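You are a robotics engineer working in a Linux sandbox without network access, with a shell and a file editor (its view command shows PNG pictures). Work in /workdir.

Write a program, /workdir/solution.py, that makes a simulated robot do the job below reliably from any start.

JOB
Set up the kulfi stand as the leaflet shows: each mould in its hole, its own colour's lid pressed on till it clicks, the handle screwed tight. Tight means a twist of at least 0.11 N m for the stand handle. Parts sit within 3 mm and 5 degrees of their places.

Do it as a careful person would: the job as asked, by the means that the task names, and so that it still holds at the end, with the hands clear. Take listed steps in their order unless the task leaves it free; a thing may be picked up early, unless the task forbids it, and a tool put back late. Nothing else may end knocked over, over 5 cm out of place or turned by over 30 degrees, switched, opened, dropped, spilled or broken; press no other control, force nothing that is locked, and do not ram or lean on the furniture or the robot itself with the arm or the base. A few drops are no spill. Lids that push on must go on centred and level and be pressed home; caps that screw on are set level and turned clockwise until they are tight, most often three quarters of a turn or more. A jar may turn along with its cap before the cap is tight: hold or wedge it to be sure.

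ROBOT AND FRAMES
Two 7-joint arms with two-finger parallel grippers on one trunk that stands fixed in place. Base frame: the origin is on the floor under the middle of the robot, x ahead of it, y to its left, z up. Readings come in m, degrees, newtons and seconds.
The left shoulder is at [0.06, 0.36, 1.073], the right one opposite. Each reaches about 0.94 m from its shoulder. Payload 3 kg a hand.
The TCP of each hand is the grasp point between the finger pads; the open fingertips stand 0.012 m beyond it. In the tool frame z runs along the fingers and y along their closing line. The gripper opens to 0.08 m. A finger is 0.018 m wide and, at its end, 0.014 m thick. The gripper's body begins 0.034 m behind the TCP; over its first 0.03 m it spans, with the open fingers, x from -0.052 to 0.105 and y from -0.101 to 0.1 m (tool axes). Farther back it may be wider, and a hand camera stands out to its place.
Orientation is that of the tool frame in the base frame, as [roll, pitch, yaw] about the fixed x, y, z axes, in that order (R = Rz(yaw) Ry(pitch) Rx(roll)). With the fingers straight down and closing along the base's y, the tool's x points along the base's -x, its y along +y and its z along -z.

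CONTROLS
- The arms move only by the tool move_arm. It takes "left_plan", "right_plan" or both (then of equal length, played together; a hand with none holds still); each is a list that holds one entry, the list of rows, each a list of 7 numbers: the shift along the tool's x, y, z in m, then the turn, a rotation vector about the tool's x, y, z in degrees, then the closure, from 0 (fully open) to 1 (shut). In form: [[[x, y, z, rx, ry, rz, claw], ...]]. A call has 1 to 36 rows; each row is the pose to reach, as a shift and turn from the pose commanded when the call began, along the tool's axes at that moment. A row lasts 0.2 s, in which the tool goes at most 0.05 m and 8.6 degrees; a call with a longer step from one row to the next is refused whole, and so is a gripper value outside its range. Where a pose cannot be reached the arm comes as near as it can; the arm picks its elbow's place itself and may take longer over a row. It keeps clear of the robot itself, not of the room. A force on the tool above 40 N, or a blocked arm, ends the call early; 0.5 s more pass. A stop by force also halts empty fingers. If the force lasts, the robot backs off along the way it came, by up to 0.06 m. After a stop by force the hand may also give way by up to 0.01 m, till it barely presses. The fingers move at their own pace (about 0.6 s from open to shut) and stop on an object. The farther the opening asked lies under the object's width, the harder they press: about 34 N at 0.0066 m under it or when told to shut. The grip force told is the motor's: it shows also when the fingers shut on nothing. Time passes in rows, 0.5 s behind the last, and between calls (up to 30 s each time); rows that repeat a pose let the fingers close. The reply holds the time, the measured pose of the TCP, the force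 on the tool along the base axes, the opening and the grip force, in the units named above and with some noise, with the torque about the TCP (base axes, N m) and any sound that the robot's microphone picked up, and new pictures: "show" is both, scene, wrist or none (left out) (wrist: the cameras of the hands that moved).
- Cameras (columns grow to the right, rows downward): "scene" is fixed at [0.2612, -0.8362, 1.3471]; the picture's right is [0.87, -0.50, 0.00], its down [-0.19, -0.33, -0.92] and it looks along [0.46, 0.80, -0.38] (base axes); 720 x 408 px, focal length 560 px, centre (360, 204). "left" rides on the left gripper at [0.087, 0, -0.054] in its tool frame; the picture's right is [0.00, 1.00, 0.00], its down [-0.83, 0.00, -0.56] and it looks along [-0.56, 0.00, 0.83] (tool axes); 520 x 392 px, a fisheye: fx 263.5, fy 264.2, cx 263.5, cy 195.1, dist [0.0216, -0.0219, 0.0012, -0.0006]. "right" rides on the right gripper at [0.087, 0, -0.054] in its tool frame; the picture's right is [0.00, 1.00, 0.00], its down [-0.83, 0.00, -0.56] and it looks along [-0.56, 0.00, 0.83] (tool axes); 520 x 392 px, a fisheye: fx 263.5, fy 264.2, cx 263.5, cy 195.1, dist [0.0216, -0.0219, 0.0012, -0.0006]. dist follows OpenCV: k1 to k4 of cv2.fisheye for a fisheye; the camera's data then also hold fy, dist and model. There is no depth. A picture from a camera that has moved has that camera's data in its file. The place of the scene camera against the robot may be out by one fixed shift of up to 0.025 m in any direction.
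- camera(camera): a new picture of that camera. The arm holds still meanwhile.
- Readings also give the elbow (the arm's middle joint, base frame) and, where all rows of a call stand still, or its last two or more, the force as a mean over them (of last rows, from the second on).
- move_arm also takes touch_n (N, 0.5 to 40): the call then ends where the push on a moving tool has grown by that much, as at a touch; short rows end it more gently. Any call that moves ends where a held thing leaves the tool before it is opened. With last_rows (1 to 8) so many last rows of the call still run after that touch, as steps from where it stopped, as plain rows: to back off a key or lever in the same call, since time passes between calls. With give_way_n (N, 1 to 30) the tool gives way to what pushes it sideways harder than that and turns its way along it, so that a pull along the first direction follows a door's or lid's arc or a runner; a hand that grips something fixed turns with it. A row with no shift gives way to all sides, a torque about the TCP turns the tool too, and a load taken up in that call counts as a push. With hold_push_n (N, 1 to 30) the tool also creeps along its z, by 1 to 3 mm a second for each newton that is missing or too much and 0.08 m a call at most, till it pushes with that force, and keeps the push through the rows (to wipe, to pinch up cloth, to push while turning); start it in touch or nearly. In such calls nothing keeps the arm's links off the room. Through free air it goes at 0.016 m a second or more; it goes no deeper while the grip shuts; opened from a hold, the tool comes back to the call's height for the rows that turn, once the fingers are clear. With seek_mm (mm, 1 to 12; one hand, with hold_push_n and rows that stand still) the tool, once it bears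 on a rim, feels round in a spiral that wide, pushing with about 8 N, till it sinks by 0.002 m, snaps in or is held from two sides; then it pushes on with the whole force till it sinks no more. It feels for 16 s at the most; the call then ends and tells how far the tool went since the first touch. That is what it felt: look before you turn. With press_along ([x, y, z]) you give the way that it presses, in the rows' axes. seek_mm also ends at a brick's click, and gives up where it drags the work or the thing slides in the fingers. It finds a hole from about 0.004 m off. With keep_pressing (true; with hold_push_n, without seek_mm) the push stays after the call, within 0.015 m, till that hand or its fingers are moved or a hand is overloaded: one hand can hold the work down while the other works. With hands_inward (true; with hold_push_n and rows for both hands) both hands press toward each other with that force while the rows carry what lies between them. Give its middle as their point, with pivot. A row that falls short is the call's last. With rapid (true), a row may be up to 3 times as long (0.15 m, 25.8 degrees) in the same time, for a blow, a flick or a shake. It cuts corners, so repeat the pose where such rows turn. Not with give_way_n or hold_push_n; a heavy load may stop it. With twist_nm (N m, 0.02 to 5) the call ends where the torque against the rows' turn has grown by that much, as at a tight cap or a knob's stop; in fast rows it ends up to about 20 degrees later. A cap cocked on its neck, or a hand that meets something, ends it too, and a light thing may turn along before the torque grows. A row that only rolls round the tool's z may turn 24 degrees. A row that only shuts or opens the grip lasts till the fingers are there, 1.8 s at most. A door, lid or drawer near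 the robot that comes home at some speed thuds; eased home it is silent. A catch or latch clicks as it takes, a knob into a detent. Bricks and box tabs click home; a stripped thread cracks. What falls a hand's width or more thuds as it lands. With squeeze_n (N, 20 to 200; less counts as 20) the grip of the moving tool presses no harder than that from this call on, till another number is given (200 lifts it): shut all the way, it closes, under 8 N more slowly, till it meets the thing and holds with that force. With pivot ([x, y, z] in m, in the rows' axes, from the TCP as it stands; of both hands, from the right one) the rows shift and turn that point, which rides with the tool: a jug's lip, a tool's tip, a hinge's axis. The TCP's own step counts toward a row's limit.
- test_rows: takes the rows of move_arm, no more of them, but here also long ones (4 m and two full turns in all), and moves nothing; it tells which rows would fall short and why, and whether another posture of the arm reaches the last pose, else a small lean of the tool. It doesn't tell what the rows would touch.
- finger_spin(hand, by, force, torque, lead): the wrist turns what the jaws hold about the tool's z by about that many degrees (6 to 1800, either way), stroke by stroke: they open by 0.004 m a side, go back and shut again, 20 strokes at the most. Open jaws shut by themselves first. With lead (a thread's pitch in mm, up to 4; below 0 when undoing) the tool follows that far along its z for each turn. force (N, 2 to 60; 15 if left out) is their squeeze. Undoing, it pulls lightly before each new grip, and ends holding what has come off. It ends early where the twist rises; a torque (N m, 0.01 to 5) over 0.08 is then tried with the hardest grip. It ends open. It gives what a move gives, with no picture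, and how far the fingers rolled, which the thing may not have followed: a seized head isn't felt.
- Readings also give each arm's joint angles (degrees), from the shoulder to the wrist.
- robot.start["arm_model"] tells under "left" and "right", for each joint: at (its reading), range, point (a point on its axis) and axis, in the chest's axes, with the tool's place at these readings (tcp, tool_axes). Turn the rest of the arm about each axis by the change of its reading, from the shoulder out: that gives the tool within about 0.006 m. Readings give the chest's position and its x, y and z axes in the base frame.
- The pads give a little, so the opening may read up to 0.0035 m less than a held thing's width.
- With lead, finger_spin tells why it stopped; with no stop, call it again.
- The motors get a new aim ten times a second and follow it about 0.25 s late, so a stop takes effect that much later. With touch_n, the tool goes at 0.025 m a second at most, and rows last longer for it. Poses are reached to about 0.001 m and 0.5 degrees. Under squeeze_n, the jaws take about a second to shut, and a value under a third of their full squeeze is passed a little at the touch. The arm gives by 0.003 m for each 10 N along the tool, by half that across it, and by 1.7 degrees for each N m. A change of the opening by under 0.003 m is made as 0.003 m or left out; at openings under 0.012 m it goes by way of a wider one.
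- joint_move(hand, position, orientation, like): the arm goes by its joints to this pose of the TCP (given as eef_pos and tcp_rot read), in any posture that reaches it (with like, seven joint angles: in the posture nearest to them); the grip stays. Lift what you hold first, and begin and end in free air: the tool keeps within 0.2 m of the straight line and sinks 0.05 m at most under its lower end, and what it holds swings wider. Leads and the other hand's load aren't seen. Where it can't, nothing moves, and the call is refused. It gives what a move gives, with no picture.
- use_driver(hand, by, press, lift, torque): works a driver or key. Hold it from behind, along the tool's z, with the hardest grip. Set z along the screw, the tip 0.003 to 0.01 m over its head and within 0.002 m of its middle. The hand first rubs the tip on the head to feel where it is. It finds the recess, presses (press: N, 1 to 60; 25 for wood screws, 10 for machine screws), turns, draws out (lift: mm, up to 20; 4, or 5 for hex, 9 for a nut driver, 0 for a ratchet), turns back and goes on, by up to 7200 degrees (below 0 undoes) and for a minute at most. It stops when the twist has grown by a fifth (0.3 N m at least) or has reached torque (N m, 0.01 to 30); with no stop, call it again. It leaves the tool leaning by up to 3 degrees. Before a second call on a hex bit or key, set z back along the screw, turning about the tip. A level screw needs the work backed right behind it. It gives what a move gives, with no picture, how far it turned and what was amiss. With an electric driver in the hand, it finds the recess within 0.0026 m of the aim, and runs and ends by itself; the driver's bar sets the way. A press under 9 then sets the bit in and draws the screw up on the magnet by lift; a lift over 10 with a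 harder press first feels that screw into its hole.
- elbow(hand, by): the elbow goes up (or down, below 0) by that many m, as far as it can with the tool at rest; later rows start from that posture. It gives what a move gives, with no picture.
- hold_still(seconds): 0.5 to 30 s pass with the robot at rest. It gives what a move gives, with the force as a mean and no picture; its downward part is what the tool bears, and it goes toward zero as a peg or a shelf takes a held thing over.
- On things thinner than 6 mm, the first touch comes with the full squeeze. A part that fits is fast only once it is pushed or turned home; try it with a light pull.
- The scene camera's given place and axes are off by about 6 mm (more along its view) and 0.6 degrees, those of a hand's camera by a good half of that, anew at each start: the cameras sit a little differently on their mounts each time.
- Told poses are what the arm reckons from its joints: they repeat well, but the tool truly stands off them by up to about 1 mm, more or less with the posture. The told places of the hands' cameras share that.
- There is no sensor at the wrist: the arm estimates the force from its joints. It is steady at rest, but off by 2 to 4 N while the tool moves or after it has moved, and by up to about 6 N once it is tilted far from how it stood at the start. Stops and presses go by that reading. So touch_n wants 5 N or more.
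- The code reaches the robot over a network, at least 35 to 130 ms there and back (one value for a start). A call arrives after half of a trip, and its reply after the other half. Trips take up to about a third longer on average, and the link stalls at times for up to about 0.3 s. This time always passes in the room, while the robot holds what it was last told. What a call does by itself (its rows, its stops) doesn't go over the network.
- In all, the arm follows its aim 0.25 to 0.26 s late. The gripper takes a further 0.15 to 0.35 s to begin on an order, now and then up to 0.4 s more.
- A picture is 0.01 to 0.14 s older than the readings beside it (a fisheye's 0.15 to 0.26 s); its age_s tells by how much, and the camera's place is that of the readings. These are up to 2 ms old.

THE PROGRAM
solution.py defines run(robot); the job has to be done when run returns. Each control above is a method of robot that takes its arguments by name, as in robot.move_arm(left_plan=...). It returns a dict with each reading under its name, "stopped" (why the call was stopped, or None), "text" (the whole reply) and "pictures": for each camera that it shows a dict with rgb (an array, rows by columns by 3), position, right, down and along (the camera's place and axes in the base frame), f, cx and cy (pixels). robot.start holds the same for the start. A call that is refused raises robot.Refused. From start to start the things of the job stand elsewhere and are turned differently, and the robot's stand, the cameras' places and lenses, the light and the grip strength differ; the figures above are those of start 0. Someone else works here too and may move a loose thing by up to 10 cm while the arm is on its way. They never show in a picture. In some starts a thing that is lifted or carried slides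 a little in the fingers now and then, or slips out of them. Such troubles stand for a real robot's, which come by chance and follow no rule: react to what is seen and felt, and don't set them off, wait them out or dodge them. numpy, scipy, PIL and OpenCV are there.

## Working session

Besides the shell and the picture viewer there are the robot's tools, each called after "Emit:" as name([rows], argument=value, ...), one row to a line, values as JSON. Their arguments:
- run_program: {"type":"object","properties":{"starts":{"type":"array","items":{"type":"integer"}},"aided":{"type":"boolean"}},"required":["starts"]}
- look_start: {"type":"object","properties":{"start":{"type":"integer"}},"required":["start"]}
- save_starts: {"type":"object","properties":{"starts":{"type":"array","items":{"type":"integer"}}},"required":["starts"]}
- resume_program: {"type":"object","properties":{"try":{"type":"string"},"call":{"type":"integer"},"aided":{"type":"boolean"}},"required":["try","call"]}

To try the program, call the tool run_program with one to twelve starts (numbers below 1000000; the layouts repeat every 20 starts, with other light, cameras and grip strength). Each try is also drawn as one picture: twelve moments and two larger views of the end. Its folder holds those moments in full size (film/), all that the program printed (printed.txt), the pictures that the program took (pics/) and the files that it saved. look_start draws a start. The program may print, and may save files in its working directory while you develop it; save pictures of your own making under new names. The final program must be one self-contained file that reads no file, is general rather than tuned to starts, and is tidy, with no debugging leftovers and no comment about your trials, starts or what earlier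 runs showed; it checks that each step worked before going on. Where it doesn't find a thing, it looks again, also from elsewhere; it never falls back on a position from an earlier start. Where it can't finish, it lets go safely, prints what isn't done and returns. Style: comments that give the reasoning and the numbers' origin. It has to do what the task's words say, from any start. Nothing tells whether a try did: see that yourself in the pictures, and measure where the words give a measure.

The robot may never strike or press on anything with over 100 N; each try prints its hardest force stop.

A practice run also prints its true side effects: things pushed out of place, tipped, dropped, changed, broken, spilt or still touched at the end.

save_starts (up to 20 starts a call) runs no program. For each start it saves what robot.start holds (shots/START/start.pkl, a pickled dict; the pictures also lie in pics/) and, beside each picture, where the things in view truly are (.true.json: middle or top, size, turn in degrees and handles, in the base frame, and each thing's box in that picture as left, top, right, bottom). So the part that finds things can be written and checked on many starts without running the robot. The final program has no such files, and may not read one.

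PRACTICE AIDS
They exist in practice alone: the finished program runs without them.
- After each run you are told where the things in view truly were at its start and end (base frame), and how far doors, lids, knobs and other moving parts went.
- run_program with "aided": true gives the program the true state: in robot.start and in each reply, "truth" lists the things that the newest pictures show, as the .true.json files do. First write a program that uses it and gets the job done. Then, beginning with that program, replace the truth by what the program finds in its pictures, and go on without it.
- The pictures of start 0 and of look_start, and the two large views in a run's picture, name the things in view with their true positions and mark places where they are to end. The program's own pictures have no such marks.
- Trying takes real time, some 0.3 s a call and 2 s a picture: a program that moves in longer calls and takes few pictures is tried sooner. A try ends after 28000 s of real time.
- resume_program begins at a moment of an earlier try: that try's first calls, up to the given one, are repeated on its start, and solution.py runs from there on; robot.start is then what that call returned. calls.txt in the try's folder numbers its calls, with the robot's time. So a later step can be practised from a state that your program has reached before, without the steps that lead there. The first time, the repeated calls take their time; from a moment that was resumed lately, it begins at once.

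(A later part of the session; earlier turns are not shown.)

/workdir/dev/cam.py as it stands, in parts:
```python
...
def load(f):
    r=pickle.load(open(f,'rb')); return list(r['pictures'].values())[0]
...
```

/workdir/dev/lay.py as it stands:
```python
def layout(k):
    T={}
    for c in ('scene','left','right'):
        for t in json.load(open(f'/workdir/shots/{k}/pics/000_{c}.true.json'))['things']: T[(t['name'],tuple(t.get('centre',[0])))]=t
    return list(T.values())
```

```bash
cd /workdir; cat > src/a_geom.py <<'E'
"""Set up the kulfi stand: six moulds, their six lids, then the handle.

The moulds lie on their sides, so one hand picks each up by its cone and offers it to the other,
which takes it by the neck and lowers it into its hole. Lids and handle go straight to the stand.
Everything is found by fitting the outline of its shape to the hand cameras' pictures, just before
it is used. Lengths are in m, angles in degrees, forces in N, all in the base frame.
"""
from dataclasses import dataclass
from functools import cached_property
from itertools import product

import cv2
import numpy as np
from scipy.ndimage import gaussian_filter1d
from scipy.spatial.transform import Rotation

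X, Y, Z = np.eye(3)

# The leaflet's plan, hole by hole, anticlockwise seen from above and starting with the far left
# hole (30 degrees left of straight ahead). Its steps 2 and 4 deal with the first three holes of
# ORDER, steps 3 and 5 with the other three, and step 6 is the handle.
PLAN = ("pink", "green", "orange", "pink", "green", "orange")
FIRST_HOLE = 30
ORDER = (0, 5, 4, 3, 2, 1)

# Measured sizes of the worktop, the trays and the stand.
WORKTOP = 0.860
TRAY_FLOOR = WORKTOP + 0.004
PLATE_TOP = WORKTOP + 0.082
PLATE_RADIUS = 0.089
HOLE_RING = 0.060
HOLE_RADIUS = 0.0202

# Measured shapes. Each is a stack of truncated cones (from, to, radius at from, radius at to)
# along the part's axis, with zero at the face that is on top when the part is in its place.
SHAPES = {
    "mould": ((-0.088, -0.018, 0.011, 0.0192), (-0.018, -0.014, 0.0225, 0.0225), (-0.014, 0.0, 0.019, 0.019)),
    "lid": ((-0.017, -0.0015, 0.023, 0.023), (-0.0015, 0.0, 0.023, 0.021)),
    "handle": ((-0.075, -0.060, 0.0125, 0.0125), (-0.060, -0.020, 0.0075, 0.0075), (-0.020, 0.0, 0.0155, 0.0155)),
}
STAND_SHAPE = ((-0.082, 0.0, PLATE_RADIUS, PLATE_RADIUS),)
# How far each part's top stands over the plate when it is home, and what shows of it there.
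SEATED_TOP = {"mould": 0.018, "lid": 0.021, "handle": 0.075}
SEATED_SHAPES = {"mould": SHAPES["mould"][1:], "lid": ((-0.021, -0.017, 0.0225, 0.0225), *SHAPES["lid"]),
                 "handle": SHAPES["handle"]}
# A mould on its side rests on tip and flange, which raises its axis by this angle.
MOULD_SLOPE = 9
HUES = {"pink": 340, "orange": 30, "green": 101}


class Setback(Exception):
    """A step went wrong in a way that a fresh attempt may put right."""


# ---------------------------------------------------------------------------------- geometry

def unit(v):
    return v / (np.linalg.norm(v, axis=-1, keepdims=True) + 1e-12)


def turn(axis, degrees):
    return Rotation.from_rotvec(np.multiply(axis, degrees), degrees=True).as_matrix()


def heading(degrees):
    a = np.radians(degrees)
    return np.stack([np.cos(a), np.sin(a), np.zeros_like(a)], -1)


def bearing(v):
    return np.degrees(np.arctan2(v[1], v[0]))


def wrapped(degrees, period=360):
    return (degrees + period / 2) % period - period / 2


def angle_between(a, b):
    return np.degrees(np.arctan2(np.linalg.norm(np.cross(a, b)), a @ b))


def swing(a, b):
    """The smallest rotation that takes direction a to direction b."""
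    return turn(unit(np.cross(a, b)), angle_between(a, b))


def hand_axes(yaw, lean):
    """Fingers down, leaning towards the heading yaw, with the camera on the side they lean from."""
    return turn(Z, yaw) @ turn(Y, 180 - lean)


@dataclass(eq=False)
class Pose:
    at: np.ndarray
    axes: np.ndarray

    @property
    def axis(self):
        return self.axes[:, 2]

    def __matmul__(self, other):
        return Pose(self.at + self.axes @ other.at, self.axes @ other.axes)

    def inverse(self):
        return Pose(-self.axes.T @ self.at, self.axes.T)

    def shifted(self, by):
        return Pose(self.at + by, self.axes)

    def backed(self, by):
        return self.shifted(-by * self.axis)

    def raised_to(self, height):
        return self.shifted(max(0, height - self.at[2]) * Z)

    def nudged(self, step):
        """Moved by step[:3] and turned about its own place by the rotation vector step[3:] (radians)."""
        return Pose(self.at + step[:3], Rotation.from_rotvec(step[3:]).as_matrix() @ self.axes)

    def local(self, points):
        return (points - self.at) @ self.axes

    def world(self, points):
        return self.at + points @ self.axes.T

    def distance(self, other):
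        return np.linalg.norm(self.at - other.at)


ORIGIN = Pose(np.zeros(3), np.eye(3))


def pointing(at, axis=Z):
    """A pose for a round thing, of which only the place and the axis matter."""
    side = unit(np.cross(X if abs(axis[0]) < 0.9 else Y, axis))
    return Pose(np.array(at, float), np.column_stack([side, np.cross(axis, side), axis]))


def pierces(shape, pose, eye, points, upto=np.inf):
    """Tell which sight lines from the eye through the points meet a shape; upto=1 ends them at the points."""
    e, d = pose.local(eye), (points - eye) @ pose.axes
    rise = np.where(abs(d[..., 2]) < 1e-9, 1e-9, d[..., 2])
    met = np.zeros(rise.shape, bool)
    for s0, s1, r0, r1 in shape:
        # Within a cone's slab, (distance from the axis)^2 - radius^2 is a parabola along the line.
        slope = (r1 - r0) / (s1 - s0)
        ends = (s0 - e[2]) / rise, (s1 - e[2]) / rise
        first, last = np.maximum(np.minimum(*ends), 0), np.minimum(np.maximum(*ends), upto)
        r = r0 + slope * (e[2] - s0)
        a = (d[..., :2] ** 2).sum(-1) - (slope * rise) ** 2
        b = d[..., :2] @ e[:2] - slope * rise * r
        c = e[:2] @ e[:2] - r * r
        for t in (first, last, np.clip(-b / (a + 1e-15), first, last)):
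            met |= (first < last) & (a * t * t + 2 * b * t + c < 0)
    return met


def gap(shape, pose, points):
    """The distance of each point from a shape, below zero inside it."""
    p = pose.local(points)
    off_axis, along = np.hypot(p[..., 0], p[..., 1]), p[..., 2]
    gaps = []
    for s0, s1, r0, r1 in shape:
        a, b = off_axis - np.interp(along, (s0, s1), (r0, r1)), np.maximum(s0 - along, along - s1)
        gaps.append(np.where((a > 0) & (b > 0), np.hypot(a, b), np.maximum(a, b)))
    return np.min(gaps, axis=0)


E
cat > src/b_vision.py <<'E'
# ------------------------------------------------------------------------------------ vision

class View:
    """A hand camera's picture, with the pose of the tool and the shapes of the hand that are in the way."""

    def __init__(self, picture, tool, screens, mount_error=ORIGIN):
        self.picture, self.tool, self.screens = picture, tool, screens
        self.told = Pose(np.array(picture["position"]),
                         np.column_stack([picture[k] for k in ("right", "down", "along")]))
        self.camera = self.told @ mount_error
        self.focal = np.array([picture["f"], picture["fy"]])
        self.centre = np.array([picture["cx"], picture["cy"]])
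        self.maps = {}

    @property
    def eye(self):
        return self.camera.at

    def pixels(self, points):
        """OpenCV's fisheye model."""
        p = self.camera.local(points)
        r = np.hypot(p[..., 0], p[..., 1]) + 1e-12
        t = np.arctan2(r, p[..., 2])
        bent = t * np.polyval([*self.picture["dist"][::-1], 1], np.minimum(t, 1.5) ** 2)
        return self.centre + self.focal * p[..., :2] * (bent / r)[..., None]

    def shows(self, points, screens=()):
        # The picture is black beyond about one focal length from its centre.
        uv = self.pixels(points)
        shown = ((uv > 3) & (uv < np.array(self.picture["rgb"].shape[1::-1]) - 4)).all(-1)
        shown &= np.linalg.norm(uv - self.centre, axis=-1) < 0.96 * self.focal[0]
        for shape, pose in (*self.screens, *screens):
            shown &= ~pierces(shape, pose, self.eye, points, upto=1)
        return shown

    def sample(self, image, points):
        uv = self.pixels(points).astype(np.float32)
        return cv2.remap(image, uv[..., 0], uv[..., 1], cv2.INTER_LINEAR)

    @cached_property
    def smooth(self):
        return cv2.GaussianBlur(self.picture["rgb"].astype(np.float32), (0, 0), 0.7)

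    def strength(self, colour):
        """How much of a colour each pixel has. Being linear in the light, it keeps blurred edges in place."""
        if colour not in self.maps:
            r, g, b = np.moveaxis(self.smooth, -1, 0)
            chroma = (r - (g + b) / 2) + 0.866j * (g - b)
            if colour == "white":
                value = (r + g + b) / 3 - abs(chroma)
            else:
                chroma = chroma * np.exp(-1j * np.radians(HUES[colour]))
                value = np.maximum(chroma.real - abs(chroma.imag), 0)
            self.maps[colour] = value.astype(np.float32)
        return self.maps[colour]

    def likeness(self, colour):
        """From 0 to 1, how surely each pixel has the colour, in light or shade."""
        if colour == "white":
            return np.clip(self.strength(colour) / 80 - 0.5, 0, 1)
        # The granite is a dull orange, so the orange parts (saturation over 0.6) get a higher bar.
        least = 0.40 if colour == "orange" else 0.15
        return np.clip((self.strength(colour) / (self.smooth.max(-1) + 15) - least) / 0.12, 0, 1)


def silhouette(shape, pose, eye):
    """Points on a shape's outline as seen from the eye, and the outward direction at each."""
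    e = pose.local(eye)
    points, tangents = [], []
    for s0, s1, r0, r1 in shape:
        for s, r in ((s0, r0), (s1, r1)):
            out = heading(np.linspace(0, 360, int(r * 3000), endpoint=False))
            points.append(r * out + s * Z)
            tangents.append(np.cross(Z, out))
        slope = (r1 - r0) / (s1 - s0)
        graze = (r0 + slope * (e[2] - s0)) / (np.hypot(e[0], e[1]) + 1e-9)
        if abs(graze) < 1:
            s = np.arange(s0 + 0.001, s1, 0.002)[:, None]
            for side in (-1, 1):
                out = heading(bearing(e) + side * np.degrees(np.arccos(graze)))
                points.append((r0 + slope * (s - s0)) * out + s * Z)
                tangents.append(np.tile(Z + slope * out, (len(s), 1)))
    # Of all these rims and flanks, the outline is what has the shape on one side only.
    points = pose.world(np.vstack(points))
    normals = unit(np.cross(np.vstack(tangents) @ pose.axes.T, points - eye))
    ahead, behind = (pierces(shape, pose, eye, points + k * normals) for k in (0.0002, -0.0002))
    normals[ahead] *= -1
    return points[ahead != behind], normals[ahead != behind]


def circle(pose, radius, eye, count):
    out = heading(np.linspace(0, 360, count, endpoint=False)) @ pose.axes.T
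    points = pose.at + radius * out
    normals = unit(np.cross(np.cross(pose.axis, out), points - eye))
    return points, normals * np.sign((normals * out).sum(-1))[:, None]


def hole_pose(stand, hole, height=0.0):
    """The pose that far over a hole's middle; hole None is the stud in the middle of the plate."""
    return stand @ ORIGIN.shifted(height * Z + (0 if hole is None else HOLE_RING * heading(60 * hole)))


def seated_solids(stand, seated):
    return {hole: (SEATED_SHAPES[kind], hole_pose(stand, hole, SEATED_TOP[kind])) for hole, kind in seated.items()}


def find_edges(view, colour, points, normals, span):
    """Search across an outline, span pixels each way, for the step down from the thing's colour.

    Gives the step's offset, a weight for its clearness and the size of a pixel there.
    """
    pixel = np.linalg.norm(points - view.eye, axis=-1) / view.focal[0]
    if not len(points):
        return pixel, pixel, pixel
    steps = np.arange(-span - 2, span + 2.01, 0.25)
    lines = points[:, None] + (pixel[:, None] * steps)[..., None] * normals[:, None]
    fall = -4 * gaussian_filter1d(view.sample(view.strength(colour), lines), 3, axis=1, order=1, mode="nearest")
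    peak = np.zeros(fall.shape, bool)
    peak[:, 1:-1] = (fall[:, 1:-1] >= fall[:, :-2]) & (fall[:, 1:-1] > fall[:, 2:])
    score = np.where(peak & (abs(steps) <= span), fall * np.exp(-0.5 * (steps / span) ** 2), 0)
    best = np.clip(score.argmax(1), 1, len(steps) - 2)
    before, top, after = (fall[np.arange(len(points)), best + k] for k in (-1, 0, 1))
    offset = steps[best] + 0.25 * np.clip(0.5 * (after - before) / (2 * top - before - after + 1e-9), -1, 1)
    # Grain makes slopes of up to 1.5 grey levels a pixel.
    weight = np.where(score.max(1) > 0, np.clip((top - 1.5) / 6, 0, 1), 0)
    return offset * pixel, weight, pixel


def part_outline(view, shape, colour, screens=()):
    """The visible outline of one part as a function of its pose, in the form that fit() takes."""
    def outline(pose):
        points, normals = silhouette(shape, pose, view.eye)
        shown = view.shows(points, screens)
        return [(colour, points[shown], normals[shown])]
    return outline


def stand_outline(view, seated, screens=()):
    """The same for the stand: its rim, its empty holes and the parts that are in it."""
    def outline(pose):
        solids = seated_solids(pose, seated)
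        rings = [circle(pose, PLATE_RADIUS, view.eye, 120)]
        for hole in set(range(6)) - set(seated):
            points, normals = circle(hole_pose(pose, hole), HOLE_RADIUS, view.eye, 45)
            rings.append((points, -normals))
        points, normals = (np.vstack(column) for column in zip(*rings))
        shown = view.shows(points, (*screens, *solids.values()))
        pieces = [("white", points[shown], normals[shown])]
        for hole in set(seated) - {None}:
            others = [solid for k, solid in solids.items() if k != hole]
            pieces += part_outline(view, solids[hole][0], PLAN[hole], (*screens, *others))(solids[hole][1])
        return pieces
    return outline


def measure(view, pieces, span):
    """For all pieces of an outline: points, normals, and what find_edges gives for them."""
    found = [(points, normals, *find_edges(view, colour, points, normals, span)) for colour, points, normals in pieces]
    return (np.concatenate(column) for column in zip(*found))


def agreement(view, pieces, within=0.001):
    """The share of an outline that has an edge in the picture within a small distance or 1.5 pixels."""
    _, _, offsets, weights, pixel = measure(view, pieces, 4)
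    if len(offsets) < 20:
        return 0.0
    return float(np.mean((weights > 0.2) & (abs(offsets) < np.maximum(within, 1.5 * pixel))))


def motion_rows(points, normals, about):
    """How far a small shift and turn carries each point along its normal."""
    return np.hstack([normals, np.cross(points - about, normals)])


def robust_step(rows, offsets, weights, scale, prior_rows, prior_offsets):
    """Least squares that gives up on edges lying more than a few times scale from the rest."""
    step = np.zeros(rows.shape[1])
    for soften in (4, 2, 1, 1):
        w = weights / (1 + ((rows @ step - offsets) / (soften * scale)) ** 2) ** 2 / (2 * scale) ** 2
        step = np.linalg.solve((rows.T * w) @ rows + prior_rows.T @ prior_rows,
                               (rows.T * w) @ offsets + prior_rows.T @ prior_offsets)
    return step


def fit(view, outline, guess, leeway, frame=ORIGIN.axes, spans=(12, 8, 4, 3, 2)):
    """Pull an outline onto the picture's edges; gives the agreement and the pose.

    leeway is how far the guess may be off along and about the three axes of frame.
    """
    prior = np.kron(np.eye(2), frame.T) / np.r_[leeway[:3], np.radians(leeway[3:])][:, None]
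    pose, moved = guess, np.zeros(6)
    for span in spans:
        points, normals, offsets, weights, pixel = measure(view, outline(pose), span)
        step = robust_step(motion_rows(points, normals, pose.at), offsets, weights, pixel * max(0.7, span / 4),
                           prior, -prior @ moved)
        pose, moved = pose.nudged(step), moved + step
    return agreement(view, outline(pose)), pose


def best_fit(fits):
    return max(fits, key=lambda found: found[0], default=(0.0, None))


def calibrate(views, stand):
    """Find how a hand's camera sits on its mount from views of the empty stand at different hand angles.

    The unknowns are the mount's error (6), the stand's pose (6) and the arm's own error in each
    view (3). Gives the worst agreement, the mount's error and the stand's pose.
    """
    leeway = np.r_[[0.004] * 3, np.radians([0.4] * 3), 0.02, 0.02, 0.0003, np.radians([0.05, 0.05, 10]),
                   [0.0004] * (3 * len(views))]
    error, moved = ORIGIN, np.zeros(len(leeway))
    for span in (14, 10, 6, 4, 2, 2):
        blocks, scores = [], []
        for k, view in enumerate(views):
            own = slice(12 + 3 * k, 15 + 3 * k)
            view.camera = view.told @ error
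            pieces = stand_outline(view, {})(stand.shifted(moved[own]))
            points, normals, *edges = measure(view, pieces, span)
            rows = np.zeros((len(points), len(leeway)))
            rows[:, :6] = -motion_rows(view.camera.local(points), normals @ view.camera.axes, 0)
            rows[:, 6:12] = motion_rows(points, normals, stand.at)
            rows[:, own] = normals
            blocks.append((rows, *edges))
            scores.append(agreement(view, pieces))
        rows, offsets, weights, pixel = (np.concatenate(column) for column in zip(*blocks))
        step = robust_step(rows, offsets, weights, pixel * max(0.7, span / 4), np.diag(1 / leeway), -moved / leeway)
        error, stand, moved = error @ ORIGIN.nudged(step[:6]), stand.nudged(step[6:12]), moved + step
    return min(scores), error, stand


CELL = 0.002


def grid(centre, half):
    steps = np.arange(-round(half / CELL), round(half / CELL) + 1) * CELL
    return centre + steps[:, None, None] * X + steps[None, :, None] * Y


def footprint(shape, pose, half):
    """Which cells of a grid round the origin a shape covers when seen from straight above."""
    return pierces(shape, pose, 100 * Z, grid(np.zeros(3), half))


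def spots(view, likeness, centre, half, footprints, least, most):
    """Where one of the footprints matches the picture laid onto the level plane through centre.

    Gives the best few as (place, index of the footprint). The match is the likeness inside the
    footprint less that in a band 4 to 10 mm outside it.
    """
    cells = grid(centre, half)
    plane = view.sample(likeness, cells)
    scores = []
    for inside in footprints:
        away = cv2.distanceTransform((~inside).astype(np.uint8), cv2.DIST_L2, 3)
        band = (away >= 2) & (away <= 5)
        scores.append(cv2.filter2D(plane, -1, (inside / inside.sum() - band / band.sum()).astype(np.float32)))
    score, which = np.max(scores, axis=0), np.argmax(scores, axis=0)
    peaks = np.argwhere((score >= cv2.dilate(score, np.ones((15, 15), np.uint8))) & (score > least))
    return [(cells[p], which[p]) for p in sorted(map(tuple, peaks), key=lambda p: -score[p])[:most]]


STAND_LEEWAY = (0.01, 0.01, 0.0003, 0.05, 0.05, 10)


def search_stand(view, near, half, seated, screens=()):
    """Search for the stand round a pose, turned by less than half the angle between two holes."""
    poses = [Pose(np.zeros(3), turn(Z, by) @ near.axes) for by in range(-30, 30, 5)]
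    footprints = [footprint(STAND_SHAPE, ORIGIN, 0.1) for _ in poses]
    for plate, pose in zip(footprints, poses):
        for hole in set(range(6)) - set(seated):
            plate &= ~footprint(((-0.01, 0, HOLE_RADIUS, HOLE_RADIUS),), hole_pose(pose, hole), 0.1)
    likeness = np.max([view.likeness(colour) for colour in ("white", *(HUES if seated else ()))], axis=0)
    outline = stand_outline(view, seated, screens)
    return best_fit(fit(view, outline, poses[k].shifted(at + 0 * Z), STAND_LEEWAY)
                    for at, k in spots(view, likeness, near.at, half, footprints, 0.1, 6))


def resting_poses(kind):
    """How a loose part lies, with its middle at the origin, and how high that is over what it lies on."""
    if kind == "mould":
        axes = [turn(Z, yaw) @ turn(Y, -MOULD_SLOPE) @ X for yaw in range(0, 360, 15)]
        return [pointing(0.044 * axis, axis) for axis in axes], 0.018
    if kind == "lid":
        return [pointing(0.005 * Z)], 0.012
    return [pointing(0.008 * Z)], 0.068


def fit_loose(view, kind, colour, guess):
    """Fit a part that lies on the worktop or a tray, so that its height and tilt are nearly known."""
    leeway = (0.01, 0.01, 0.0015, 0.3, 0.3, 10)
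    return fit(view, part_outline(view, SHAPES[kind], colour), guess, leeway)


def search_loose(view, kind, colour, centre, half):
    """All loose parts of one kind and colour that the view shows round a place."""
    poses, height = resting_poses(kind)
    footprints = [footprint(SHAPES[kind], pose, 0.062) for pose in poses]
    centre = np.r_[centre[:2], TRAY_FLOOR + height]
    fits = [fit_loose(view, kind, colour, poses[k].shifted(at))
            for at, k in spots(view, view.likeness(colour), centre, half, footprints, 0.3, 6)]
    return [(score, pose) for score, pose in fits if score > 0.6]


E
cat > dev/vt.py <<'E'
import sys,pickle,glob,json,time
for _f in ('a_geom','b_vision'): exec(open(f'/workdir/src/{_f}.py').read())
exec(open('/workdir/dev/lay.py').read())
np.set_printoptions(suppress=True,precision=2,linewidth=200)
def L(f):
    r=pickle.load(open(f,'rb')); return list(r['pictures'].values())[0], r
def stand_true(T):
    t=[t for t in T if t['name']=='kulfi stand'][0]
    return Pose(np.r_[t['centre'][:2],PLATE_TOP],turn(Z,30+wrapped(t['yaw']+90,60)))
def draw(view,sets,sc=3,crop=True):
    im=cv2.resize(view.picture['rgb'][:,:,::-1],None,fx=sc,fy=sc,interpolation=cv2.INTER_CUBIC); allp=[]
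    for pts,col in sets:
        uv=(view.pixels(pts)+0.5)*sc-0.5; allp.append(uv)
        for u,v in uv: cv2.circle(im,(int(round(u*16)),int(round(v*16))),16,col,-1,cv2.LINE_AA,4)
    if crop and allp:
        a=np.vstack(allp); lo=np.maximum(a.min(0)-20*sc,0).astype(int); hi=(a.max(0)+20*sc).astype(int); im=im[lo[1]:hi[1],lo[0]:hi[0]]
    return im[::-1,::-1]
def sheet(ims,f,cols,W=400,H=400):
    out=[]
    for im in ims:
        s=min(W/im.shape[1],H/im.shape[0]); im=cv2.resize(im,None,fx=s,fy=s,interpolation=cv2.INTER_AREA); c=np.zeros((H,W,3),np.uint8); c[:im.shape[0],:im.shape[1]]=im[:H,:W]; out.append(c)
    while len(out)%cols: out.append(out[0]*0)
    cv2.imwrite(f,np.vstack([np.hstack(out[k:k+cols]) for k in range(0,len(out),cols)]))
E
cat > /tmp/t.py <<'E'
exec(open('dev/vt.py').read())
for k in range(20):
    s=pickle.load(open(f'shots/{k}/start.pkl','rb')); T=layout(k); S=stand_true(T); out=[]
    H=[t for t in T if t['name']=='stand handle'][0]
    for h in('left','right'):
        v=View(s['pictures'][h],ORIGIN,()); t0=time.time()
        q,p=search_stand(v,Pose(np.array([0.65,0,PLATE_TOP]),turn(Z,30)),0.35,{})
        out.append('%.2f %s %.0f %.1fs'%(q,((p.at-S.at)*1e3)[:2].round(),wrapped(bearing(p.axes[:,0])-bearing(S.axes[:,0]),60),time.time()-t0))
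        t0=time.time(); c=v.eye+[0.15,0,0]; n=0; bad=0; qs=[]
        for kind in('mould','lid'):
            for col in HUES:
                for q,p in search_loose(v,kind,col,c,0.3):
                    cen=p.at-p.axis*(0.044 if kind=='mould' else 0.009)
                    d=min(np.linalg.norm(cen-t['centre']) for t in T if t['name'] in(f'{col} kulfi mould',f'{col} mould lid') and (kind=='lid')==('lid' in t['name']))
                    n+=d<0.015; bad+=d>=0.015; qs.append(q)
        out.append(f'n {n} bad {bad} minq {min(qs):.2f} {time.time()-t0:.1f}s')
    r=search_loose(v,'handle','white',c,0.35)
    print(k,*out,[(round(q,2),((p.at-H['centre'])*1e3).round().tolist()) for q,p in r],sep=' | ')
E
python3 /tmp/t.py
```

```text
0 | 0.70 [-4. -3.] 0 0.3s | n 8 bad 3 minq 0.69 0.9s | 0.77 [-1.  3.] 1 0.2s | n 8 bad 4 minq 0.64 1.0s | [(0.62, [111.0, -32.0, 38.0])]
1 | 0.43 [-116.   48.] -0 0.2s | n 7 bad 3 minq 0.70 0.9s | 0.89 [-6. -2.] -1 0.2s | n 6 bad 4 minq 0.62 1.0s | []
2 | 0.95 [ 1. -2.] -1 0.2s | n 6 bad 3 minq 0.76 1.0s | 0.99 [-0.  1.] -0 0.2s | n 6 bad 3 minq 0.81 1.1s | []
3 | 0.92 [-7. -6.] -1 0.2s | n 6 bad 3 minq 0.62 0.9s | 0.88 [ 2. -0.] -1 0.2s | n 7 bad 3 minq 0.78 1.0s | []
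4 | 0.92 [7. 1.] -0 0.2s | n 6 bad 3 minq 0.78 0.9s | 0.89 [ 3. -3.] 0 0.2s | n 6 bad 3 minq 0.76 1.0s | []
5 | 0.80 [-4.  0.] -0 0.2s | n 6 bad 2 minq 0.64 0.9s | 0.87 [-0. -2.] -1 0.2s | n 6 bad 3 minq 0.79 1.0s | []
6 | 0.75 [-6.  1.] 0 0.2s | n 6 bad 3 minq 0.61 1.0s | 0.92 [0. 0.] 0 0.2s | n 6 bad 4 minq 0.65 1.0s | []
7 | 0.62 [  7. -12.] 0 0.2s | n 8 bad 3 minq 0.74 0.9s | 0.90 [0. 7.] 0 0.2s | n 8 bad 3 minq 0.85 0.9s | [(0.61, [4.0, -7.0, 38.0])]
8 | 0.65 [2. 7.] 0 0.2s | n 6 bad 3 minq 0.62 1.0s | 0.74 [-4.  2.] -0 0.2s | n 6 bad 2 minq 0.66 1.1s | []
9 | 0.89 [ 4. -4.] -0 0.2s | n 8 bad 3 minq 0.74 1.0s | 0.85 [-0. -3.] -1 0.2s | n 6 bad 3 minq 0.79 1.1s | [(0.65, [255.0, -96.0, 38.0])]
10 | 0.92 [-1. -3.] 0 0.2s | n 6 bad 2 minq 0.76 0.9s | 0.89 [-5.  2.] 0 0.2s | n 7 bad 3 minq 0.63 1.0s | [(0.62, [162.0, -76.0, 38.0])]
11 | 0.80 [-3. -1.] -0 0.2s | n 6 bad 3 minq 0.70 1.0s | 0.96 [3. 6.] -1 0.3s | n 8 bad 4 minq 0.60 1.0s | []
12 | 0.89 [ 0. -2.] 1 0.2s | n 6 bad 2 minq 0.67 1.0s | 0.69 [2. 7.] 0 0.2s | n 6 bad 3 minq 0.85 1.1s | []
13 | 0.92 [ 2. -5.] 0 0.2s | n 6 bad 3 minq 0.80 0.9s | 0.85 [-4. -3.] 0 0.2s | n 6 bad 3 minq 0.79 1.1s | []
14 | 0.96 [-1.  0.] -0 0.2s | n 6 bad 3 minq 0.70 1.0s | 0.90 [ 4. -2.] -0 0.2s | n 6 bad 3 minq 0.72 1.1s | []
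15 | 0.88 [ 3. -2.] 0 0.2s | n 6 bad 2 minq 0.71 1.0s | 0.91 [ 1. -6.] -0 0.2s | n 6 bad 4 minq 0.61 1.0s | [(0.7, [-1.0, -9.0, 38.0])]Traceback (most recent call last):
  File "/tmp/t.py", line 16, in <module>
    out.append(f'n {n} bad {bad} minq {min(qs):.2f} {time.time()-t0:.1f}s')
                                       ~~~^^^^
ValueError: min() iterable argument is empty
```

```bash
cd /workdir; cat > /tmp/t.py <<'E'
exec(open('dev/vt.py').read())
ims=[]
for k,h in((1,'right'),(16,'left')):
    s=pickle.load(open(f'shots/{k}/start.pkl','rb')); v=View(s['pictures'][h],ORIGIN,()); c=v.eye+[0.15,0,0]; sets=[]
    for kind in('mould','lid'):
        for col in HUES:
            for q,p in search_loose(v,kind,col,c,0.3): sets.append((silhouette(SHAPES[kind],p,v.eye)[0],(255,255,255) if kind=='lid' else (0,255,255)))
    ims.append(draw(v,sets,3,crop=bool(k==1)))
for f in ('runs/005_start13/1_right','runs/005_start13/2_right','runs/005_start13/4_right','runs/005_start13/7_right','runs/005_start13/9_right','runs/008_start12/2_right'):
    p,r=L(f+'.pkl'); v=View(p,ORIGIN,()); H=[t for t in r['truth'] if t['name']=='stand handle'][0]
    g=pointing(np.array(H['centre'])+0.0375*Z); q,f=fit(v,part_outline(v,SHAPES['handle'],'white'),g,[.005,.005,.003,.3,.3,1]); print(q,(f.at-g.at)*1e3)
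    ims.append(draw(v,[(silhouette(SHAPES['handle'],f,v.eye)[0],(0,0,255))],5))
sheet(ims,'v/a.png',4,450,520)
E
python3 /tmp/t.py
```

```text
0.45 [-4.53 -2.82 -1.98]
0.5585585585585585 [-4.2  -2.7  -2.82]
0.7063492063492064 [ 0.22 -2.2  -3.56]
0.4418604651162791 [-1.46 -2.12  0.68]
0.5 [ 0.06 -1.32 -1.23]
0.56 [ 1.39 -3.37  1.6 ]
```

View /workdir/v/a.png

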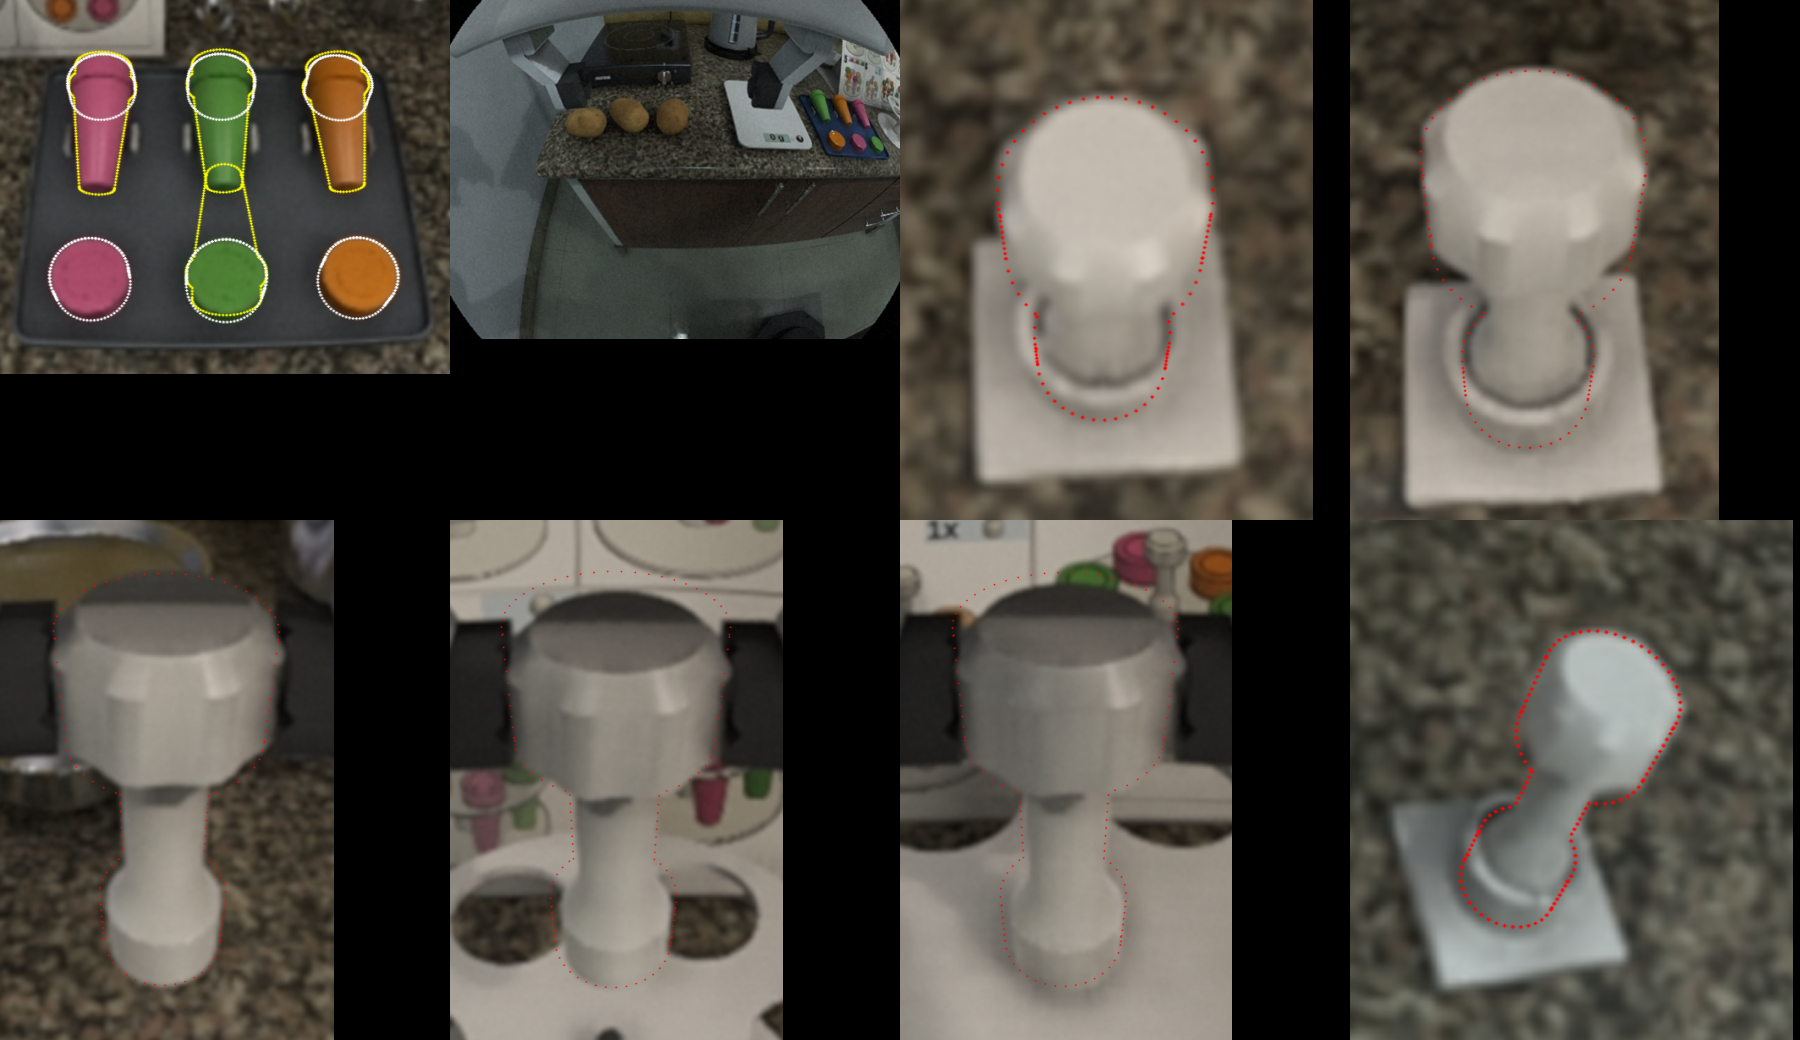

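```bash
cd /workdir; python3 - <<'E'
s=open('src/a_geom.py').read()
s=s.replace('''    "handle": ((-0.075, -0.060, 0.0125, 0.0125), (-0.060, -0.020, 0.0075, 0.0075), (-0.020, 0.0, 0.0155, 0.0155)),
''','''    "handle": ((-0.075, -0.065, 0.012, 0.012), (-0.065, -0.057, 0.012, 0.007), (-0.057, -0.021, 0.007, 0.007),
               (-0.021, -0.004, 0.0155, 0.0155), (-0.004, 0.0, 0.0155, 0.012)),
''')
s=s.replace('STAND_SHAPE = ','KNOB_SHAPE = SHAPES["handle"][3:]\nSTAND_SHAPE = ')
open('src/a_geom.py','w').write(s)
s=open('src/b_vision.py').read()
s=s.replace('return np.clip(self.strength(colour) / 80 - 0.5, 0, 1)','return np.clip(self.strength(colour) / 140, 0, 1)')
a=s.index('def fit_loose')
s=s[:a]+'''def stands_out(view, pieces):
    """The share of an outline that has the part's colour 3 mm inside it and not 3 mm outside."""
    (colour, points, normals), = pieces
    if len(points) < 20:
        return 0.0
    inside, outside = view.sample(view.likeness(colour), points + np.multiply.outer((-0.003, 0.003), normals))
    bar = 0.65 * max(np.median(inside), 0.6)
    return float(np.mean((inside > bar) & (outside < bar)))


def fit_loose(view, kind, colour, guess):
    """Fit a part that rests on the worktop or a tray, so that its height and tilt are nearly known."""
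    # The handle's white foot is lost against its white holder, so only the knob is fitted.
    outline = part_outline(view, KNOB_SHAPE if kind == "handle" else SHAPES[kind], colour)
    _, pose = fit(view, outline, guess, (0.01, 0.01, 0.0015, 0.3, 0.3, 10))
    score = stands_out(view, outline(pose))
    if kind == "handle":
        stem = view.sample(view.strength(colour), pose.world(np.linspace(0, -0.07, 15)[None, :, None] * Z))
        score = (score + 0.2) * (stem.min() > 0.5 * stem.max())
    return score, pose


def search_loose(view, kind, colour, centre, half):
    """All loose parts of one kind and colour that the view shows round a place."""
    poses, height = resting_poses(kind)
    footprints = [footprint(SHAPES[kind], pose, 0.062) for pose in poses]
    centre = np.r_[centre[:2], TRAY_FLOOR + height]
    fits = [fit_loose(view, kind, colour, poses[k].shifted(at))
            for at, k in spots(view, view.likeness(colour), centre, half, footprints, 0.2, 10)]
    return [(score, pose) for score, pose in fits if score > 0.5]


'''
open('src/b_vision.py','w').write(s)
E
cat > /tmp/t.py <<'E'
exec(open('dev/vt.py').read())
Q={}
def go(v,T,tag):
    c=v.eye+[0.15,0,0]
    for kind in('mould','lid','handle'):
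        for col in (HUES if kind!='handle' else ['white']):
            for q,p in search_loose(v,kind,col,c,0.3):
                cen=p.at-p.axis*{'mould':0.044,'lid':0.009,'handle':0.0375}[kind]
                d=min([np.linalg.norm(cen-t['centre']) for t in T if t['name']=={'mould':f'{col} kulfi mould','lid':f'{col} mould lid','handle':'stand handle'}[kind]]+[9])
                Q.setdefault((kind,bool(d<0.018)),[]).append((round(q,2),tag,round(np.linalg.norm(cen-v.eye),2)))
for k in range(20):
    s=pickle.load(open(f'shots/{k}/start.pkl','rb')); T=layout(k); S=stand_true(T); o=[]
    for h in('left','right'):
        v=View(s['pictures'][h],ORIGIN,()); go(v,T,f'{k}{h[0]}')
        q,p=search_stand(v,Pose(np.array([0.65,0,PLATE_TOP]),turn(Z,30)),0.35,{}); o.append('%.2f%s'%(q,'' if p and p.distance(S)<0.02 else '!'))
    print(k,*o,end='; ')
for s in(1,2,12,16):
    for f in('1_left','2_right'): p,r=L(f'runs/008_start{s}/{f}.pkl'); go(View(p,ORIGIN,()),layout(s),f'P{s}{f[2]}')
print()
for k,v in sorted(Q.items()):
    v.sort(); print(k,len(v),np.percentile([a[0] for a in v],[0,10,50,90,100]),v[:6] if k[1] else v[-6:])
print([a for a in Q['handle',True] if a[1][0]=='P'])
E
python3 /tmp/t.py
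```

```text
0 0.70 0.77; 1 0.47! 0.89; 2 0.95 0.99; 3 0.92 0.88; 4 0.92 0.89; 5 0.80 0.87; 6 0.75 0.92; 7 0.62 0.90; 8 0.65 0.74; 9 0.89 0.85; 10 0.92 0.89; 11 0.80 0.96; 12 0.89 0.69; 13 0.92 0.85; 14 0.96 0.90; 15 0.88 0.91; 16 0.68! 0.95; 17 0.95 0.89; 18 0.59 0.87; 19 0.88 0.92; 
('handle', False) 126 [0.5  0.53 0.63 0.73 0.88] [(np.float64(0.84), 'P12l', np.float64(0.45)), (np.float64(0.84), 'P2r', np.float64(0.5)), (np.float64(0.87), '11l', np.float64(0.46)), (np.float64(0.87), '19l', np.float64(0.48)), (np.float64(0.87), '5r', np.float64(0.47)), (np.float64(0.88), '7l', np.float64(0.53))]
('handle', True) 16 [0.9  0.96 1.   1.15 1.17] [(np.float64(0.9), '17r', np.float64(0.38)), (np.float64(0.96), '8r', np.float64(0.44)), (np.float64(0.97), '6r', np.float64(0.53)), (np.float64(0.97), '9r', np.float64(0.43)), (np.float64(0.98), '1r', np.float64(0.43)), (np.float64(0.99), '7r', np.float64(0.51))]
('lid', False) 140 [0.52 0.61 0.81 0.86 0.88] [(0.86, 'P2r', np.float64(0.38)), (0.87, '10l', np.float64(0.54)), (0.87, '13l', np.float64(0.49)), (0.87, '3r', np.float64(0.46)), (0.87, '4r', np.float64(0.4)), (0.88, '18r', np.float64(0.49))]
('lid', True) 141 [0.69 0.85 1.   1.   1.  ] [(0.69, '1l', np.float64(0.42)), (0.72, '18l', np.float64(0.48)), (0.73, '18l', np.float64(0.49)), (0.75, '1l', np.float64(0.42)), (0.75, 'P1l', np.float64(0.33)), (0.78, '10l', np.float64(0.45))]
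('mould', False) 156 [0.5  0.51 0.53 0.55 0.64] [(0.63, '18r', np.float64(0.41)), (0.63, '4r', np.float64(0.34)), (0.63, 'P1r', np.float64(0.3)), (0.63, 'P1r', np.float64(0.3)), (0.64, '0r', np.float64(0.37)), (0.64, 'P16r', np.float64(0.29))]
('mould', True) 157 [0.67 0.83 0.99 1.   1.  ] [(0.67, 'P1l', np.float64(0.34)), (0.68, '5l', np.float64(0.45)), (0.68, '8l', np.float64(0.39)), (0.69, '6l', np.float64(0.43)), (0.73, '9l', np.float64(0.41)), (0.75, '5l', np.float64(0.45))]
[(np.float64(1.0), 'P16r', np.float64(0.32)), (np.float64(1.17), 'P12r', np.float64(0.35))]
```

```bash
cd /workdir; cat > /tmp/t.py <<'E'
exec(open('dev/vt.py').read())
V=[(f'{k}',View(pickle.load(open(f'shots/{k}/start.pkl','rb'))['pictures']['right'],ORIGIN,()),k) for k in range(20)]+[(f'P{s}',View(L(f'runs/008_start{s}/2_right.pkl')[0],ORIGIN,()),s) for s in(1,2,12,16)]
ims=[]
for tag,v,k in V:
    H=[t for t in layout(k) if t['name']=='stand handle'][0]; g=pointing(np.array(H['centre'])+0.038*Z)
    ol=part_outline(v,KNOB_SHAPE,'white'); q,p=fit(v,ol,g,(0.01, 0.01, 0.0015, 0.3, 0.3, 10))
    stem = v.sample(v.strength('white'), p.world(np.linspace(0, -0.07, 15)[None, :, None] * Z))[0]
    poses,height=resting_poses('handle'); sp=spots(v,v.likeness('white'),np.r_[v.eye[:2]+[0.15,0],TRAY_FLOOR+height],0.3,[footprint(SHAPES['handle'],poses[0],0.062)],0.1,200)
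    rank=[i for i,(a,_) in enumerate(sp) if np.linalg.norm((a-g.at)[:2])<0.015]
    print(tag,'q %.2f so %.2f'%(q,stands_out(v,ol(p))),((p.at-g.at)*1e3).round(),'stem %.2f %.2f'%(stem.min()/stem.max(),np.sort(stem)[2]/stem.max()),int(stem.max()),rank,end=' | ' if len(ims)%2==0 else '\n')
    ims.append(draw(v,[(silhouette(SHAPES['handle'],p,v.eye)[0][::3],(0,0,255))],5))
sheet(ims,'v/a.png',8,200,230)
E
python3 /tmp/t.py
```

```text
0 q 0.92 so 0.84 [-1. -3. -0.] stem 0.43 0.55 162 [0] | 1 q 0.79 so 0.78 [-7.  4. -0.] stem 0.51 0.55 142 [0]
2 q 0.95 so 0.94 [-1. -6. -0.] stem 0.74 0.75 146 [0] | 3 q 0.91 so 0.89 [ 3. -4. -0.] stem 0.52 0.58 180 [0]
4 q 0.71 so 0.74 [ 4.  2. -0.] stem 0.49 0.51 153 [0] | 5 q 0.96 so 0.98 [-1. -3. -0.] stem 0.47 0.55 178 [4]
6 q 0.87 so 0.77 [ 2.  2. -0.] stem 0.55 0.60 137 [0] | 7 q 0.90 so 0.79 [ 2. -5.  0.] stem 0.54 0.58 154 [0]
8 q 0.77 so 0.76 [-5.  5. -0.] stem 0.51 0.53 136 [0] | 9 q 0.89 so 0.77 [ 0. -3. -0.] stem 0.55 0.65 146 [0]
10 q 0.92 so 0.80 [-3.  4. -0.] stem 0.61 0.63 124 [0] | 11 q 0.93 so 0.82 [-3.  2. -0.] stem 0.48 0.53 157 [0]
12 q 0.89 so 0.83 [ 4. -7.  0.] stem 0.51 0.59 158 [0] | 13 q 0.92 so 0.80 [-2. -4. -0.] stem 0.44 0.49 156 [0]
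14 q 0.78 so 0.79 [ 1. -1. -0.] stem 0.63 0.65 180 [0] | 15 q 0.96 so 0.96 [-1. -9. -0.] stem 0.56 0.61 127 [0]
16 q 0.91 so 0.80 [-2. -1. -0.] stem 0.58 0.63 134 [0] | 17 q 0.66 so 0.70 [-1. -1.  0.] stem 0.55 0.57 166 [0]
18 q 0.82 so 0.71 [-1.  5. -0.] stem 0.50 0.54 179 [16] | 19 q 0.85 so 0.85 [-2.  2. -0.] stem 0.60 0.63 165 [0]
P1 q 0.75 so 0.71 [-5.  3. -0.] stem 0.50 0.56 140 [0] | P2 q 0.91 so 0.80 [ 0. -6.  0.] stem 0.46 0.60 134 [0]
P12 q 0.89 so 0.97 [ 5. -7.  0.] stem 0.54 0.61 176 [0] | P16 q 0.87 so 0.80 [-2. -0. -0.] stem 0.55 0.60 143 [0]
```

View /workdir/v/a.png

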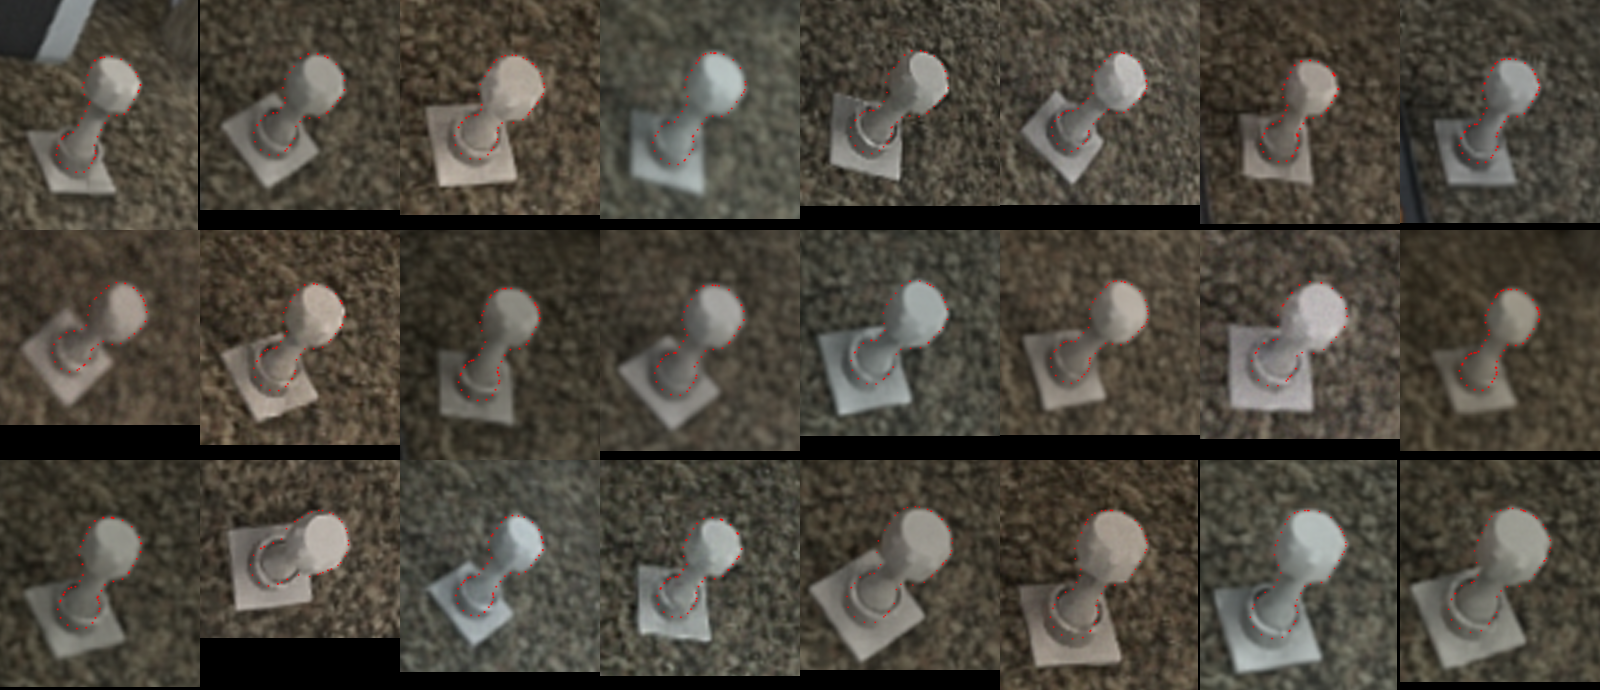

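```bash
cd /workdir; python3 - <<'E'
s=open('src/b_vision.py').read()
a=s.index('def fit_loose')
s=s[:a]+'''def fit_loose(view, kind, colour, guess):
    """Fit a part that rests on the worktop or a tray, so that its height and tilt are nearly known."""
    # The handle's white foot is lost against its white holder, so only the knob is fitted.
    outline = part_outline(view, KNOB_SHAPE if kind == "handle" else SHAPES[kind], colour)
    score, pose = fit(view, outline, guess, (0.01, 0.01, 0.0015, 0.3, 0.3, 10))
    if kind != "handle":
        return stands_out(view, outline(pose)), pose
    # Under a true knob there is a white stem, which in shade is still 0.4 times as bright.
    stem = view.sample(view.strength(colour), pose.world(np.linspace(0, -0.07, 15)[None, :, None] * Z))
    return min(score, stands_out(view, outline(pose))) * (stem.min() > 0.35 * stem.max()), pose


def search_loose(view, kind, colour, centre, half):
    """The loose parts of one kind and colour that the view shows round a place, best first."""
    poses, height = resting_poses(kind)
    footprints = [footprint(SHAPES[kind], pose, 0.062) for pose in poses]
    centre = np.r_[centre[:2], TRAY_FLOOR + height]
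    fits = [fit_loose(view, kind, colour, poses[k].shifted(at))
            for at, k in spots(view, view.likeness(colour), centre, half, footprints, 0.2, 12)]
    found = [pose for score, pose in sorted(fits, key=lambda f: -f[0]) if score > 0.66]
    if kind == "lid":
        # From above, the wide end of a mould looks much like a lid.
        moulds = search_loose(view, "mould", colour, centre, half + 0.04)
        found = [pose for pose in found if all(gap(SHAPES["mould"], mould, pose.at) > 0.01 for mould in moulds)]
    return found


'''
open('src/b_vision.py','w').write(s)
E
cat > /tmp/t.py <<'E'
exec(open('dev/vt.py').read())
V=[(f'{k}{h[0]}',View(pickle.load(open(f'shots/{k}/start.pkl','rb'))['pictures'][h],ORIGIN,()),k) for k in range(20) for h in('left','right')]+[(f'P{s}{f[2]}',View(L(f'runs/008_start{s}/{f}.pkl')[0],ORIGIN,()),s) for s in(1,2,12,16) for f in('1_left','2_right')]
n={}
for tag,v,k in V:
    T=layout(k); S=stand_true(T); c=v.eye+[0.15,0,0]
    for kind in('mould','lid','handle'):
        for col in (HUES if kind!='handle' else ['white']):
            for i,p in enumerate(search_loose(v,kind,col,c,0.3)):
                cen=p.at-p.axis*{'mould':0.044,'lid':0.009,'handle':0.0375}[kind]
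                d=min([np.linalg.norm(cen-t['centre']) for t in T if t['name']=={'mould':f'{col} kulfi mould','lid':f'{col} mould lid','handle':'stand handle'}[kind]]+[9])
                if d<0.018: n[kind]=n.get(kind,0)+1
                else: print('false',tag,kind,col,i,(p.at-S.at).round(2),'%.2f'%fit_loose(v,kind,col,p)[0])
print(n)
E
python3 /tmp/t.py
```

```text
false 5r handle white 1 [ 0.17 -0.02 -0.  ] 0.67
{'mould': 157, 'lid': 141, 'handle': 22}
```

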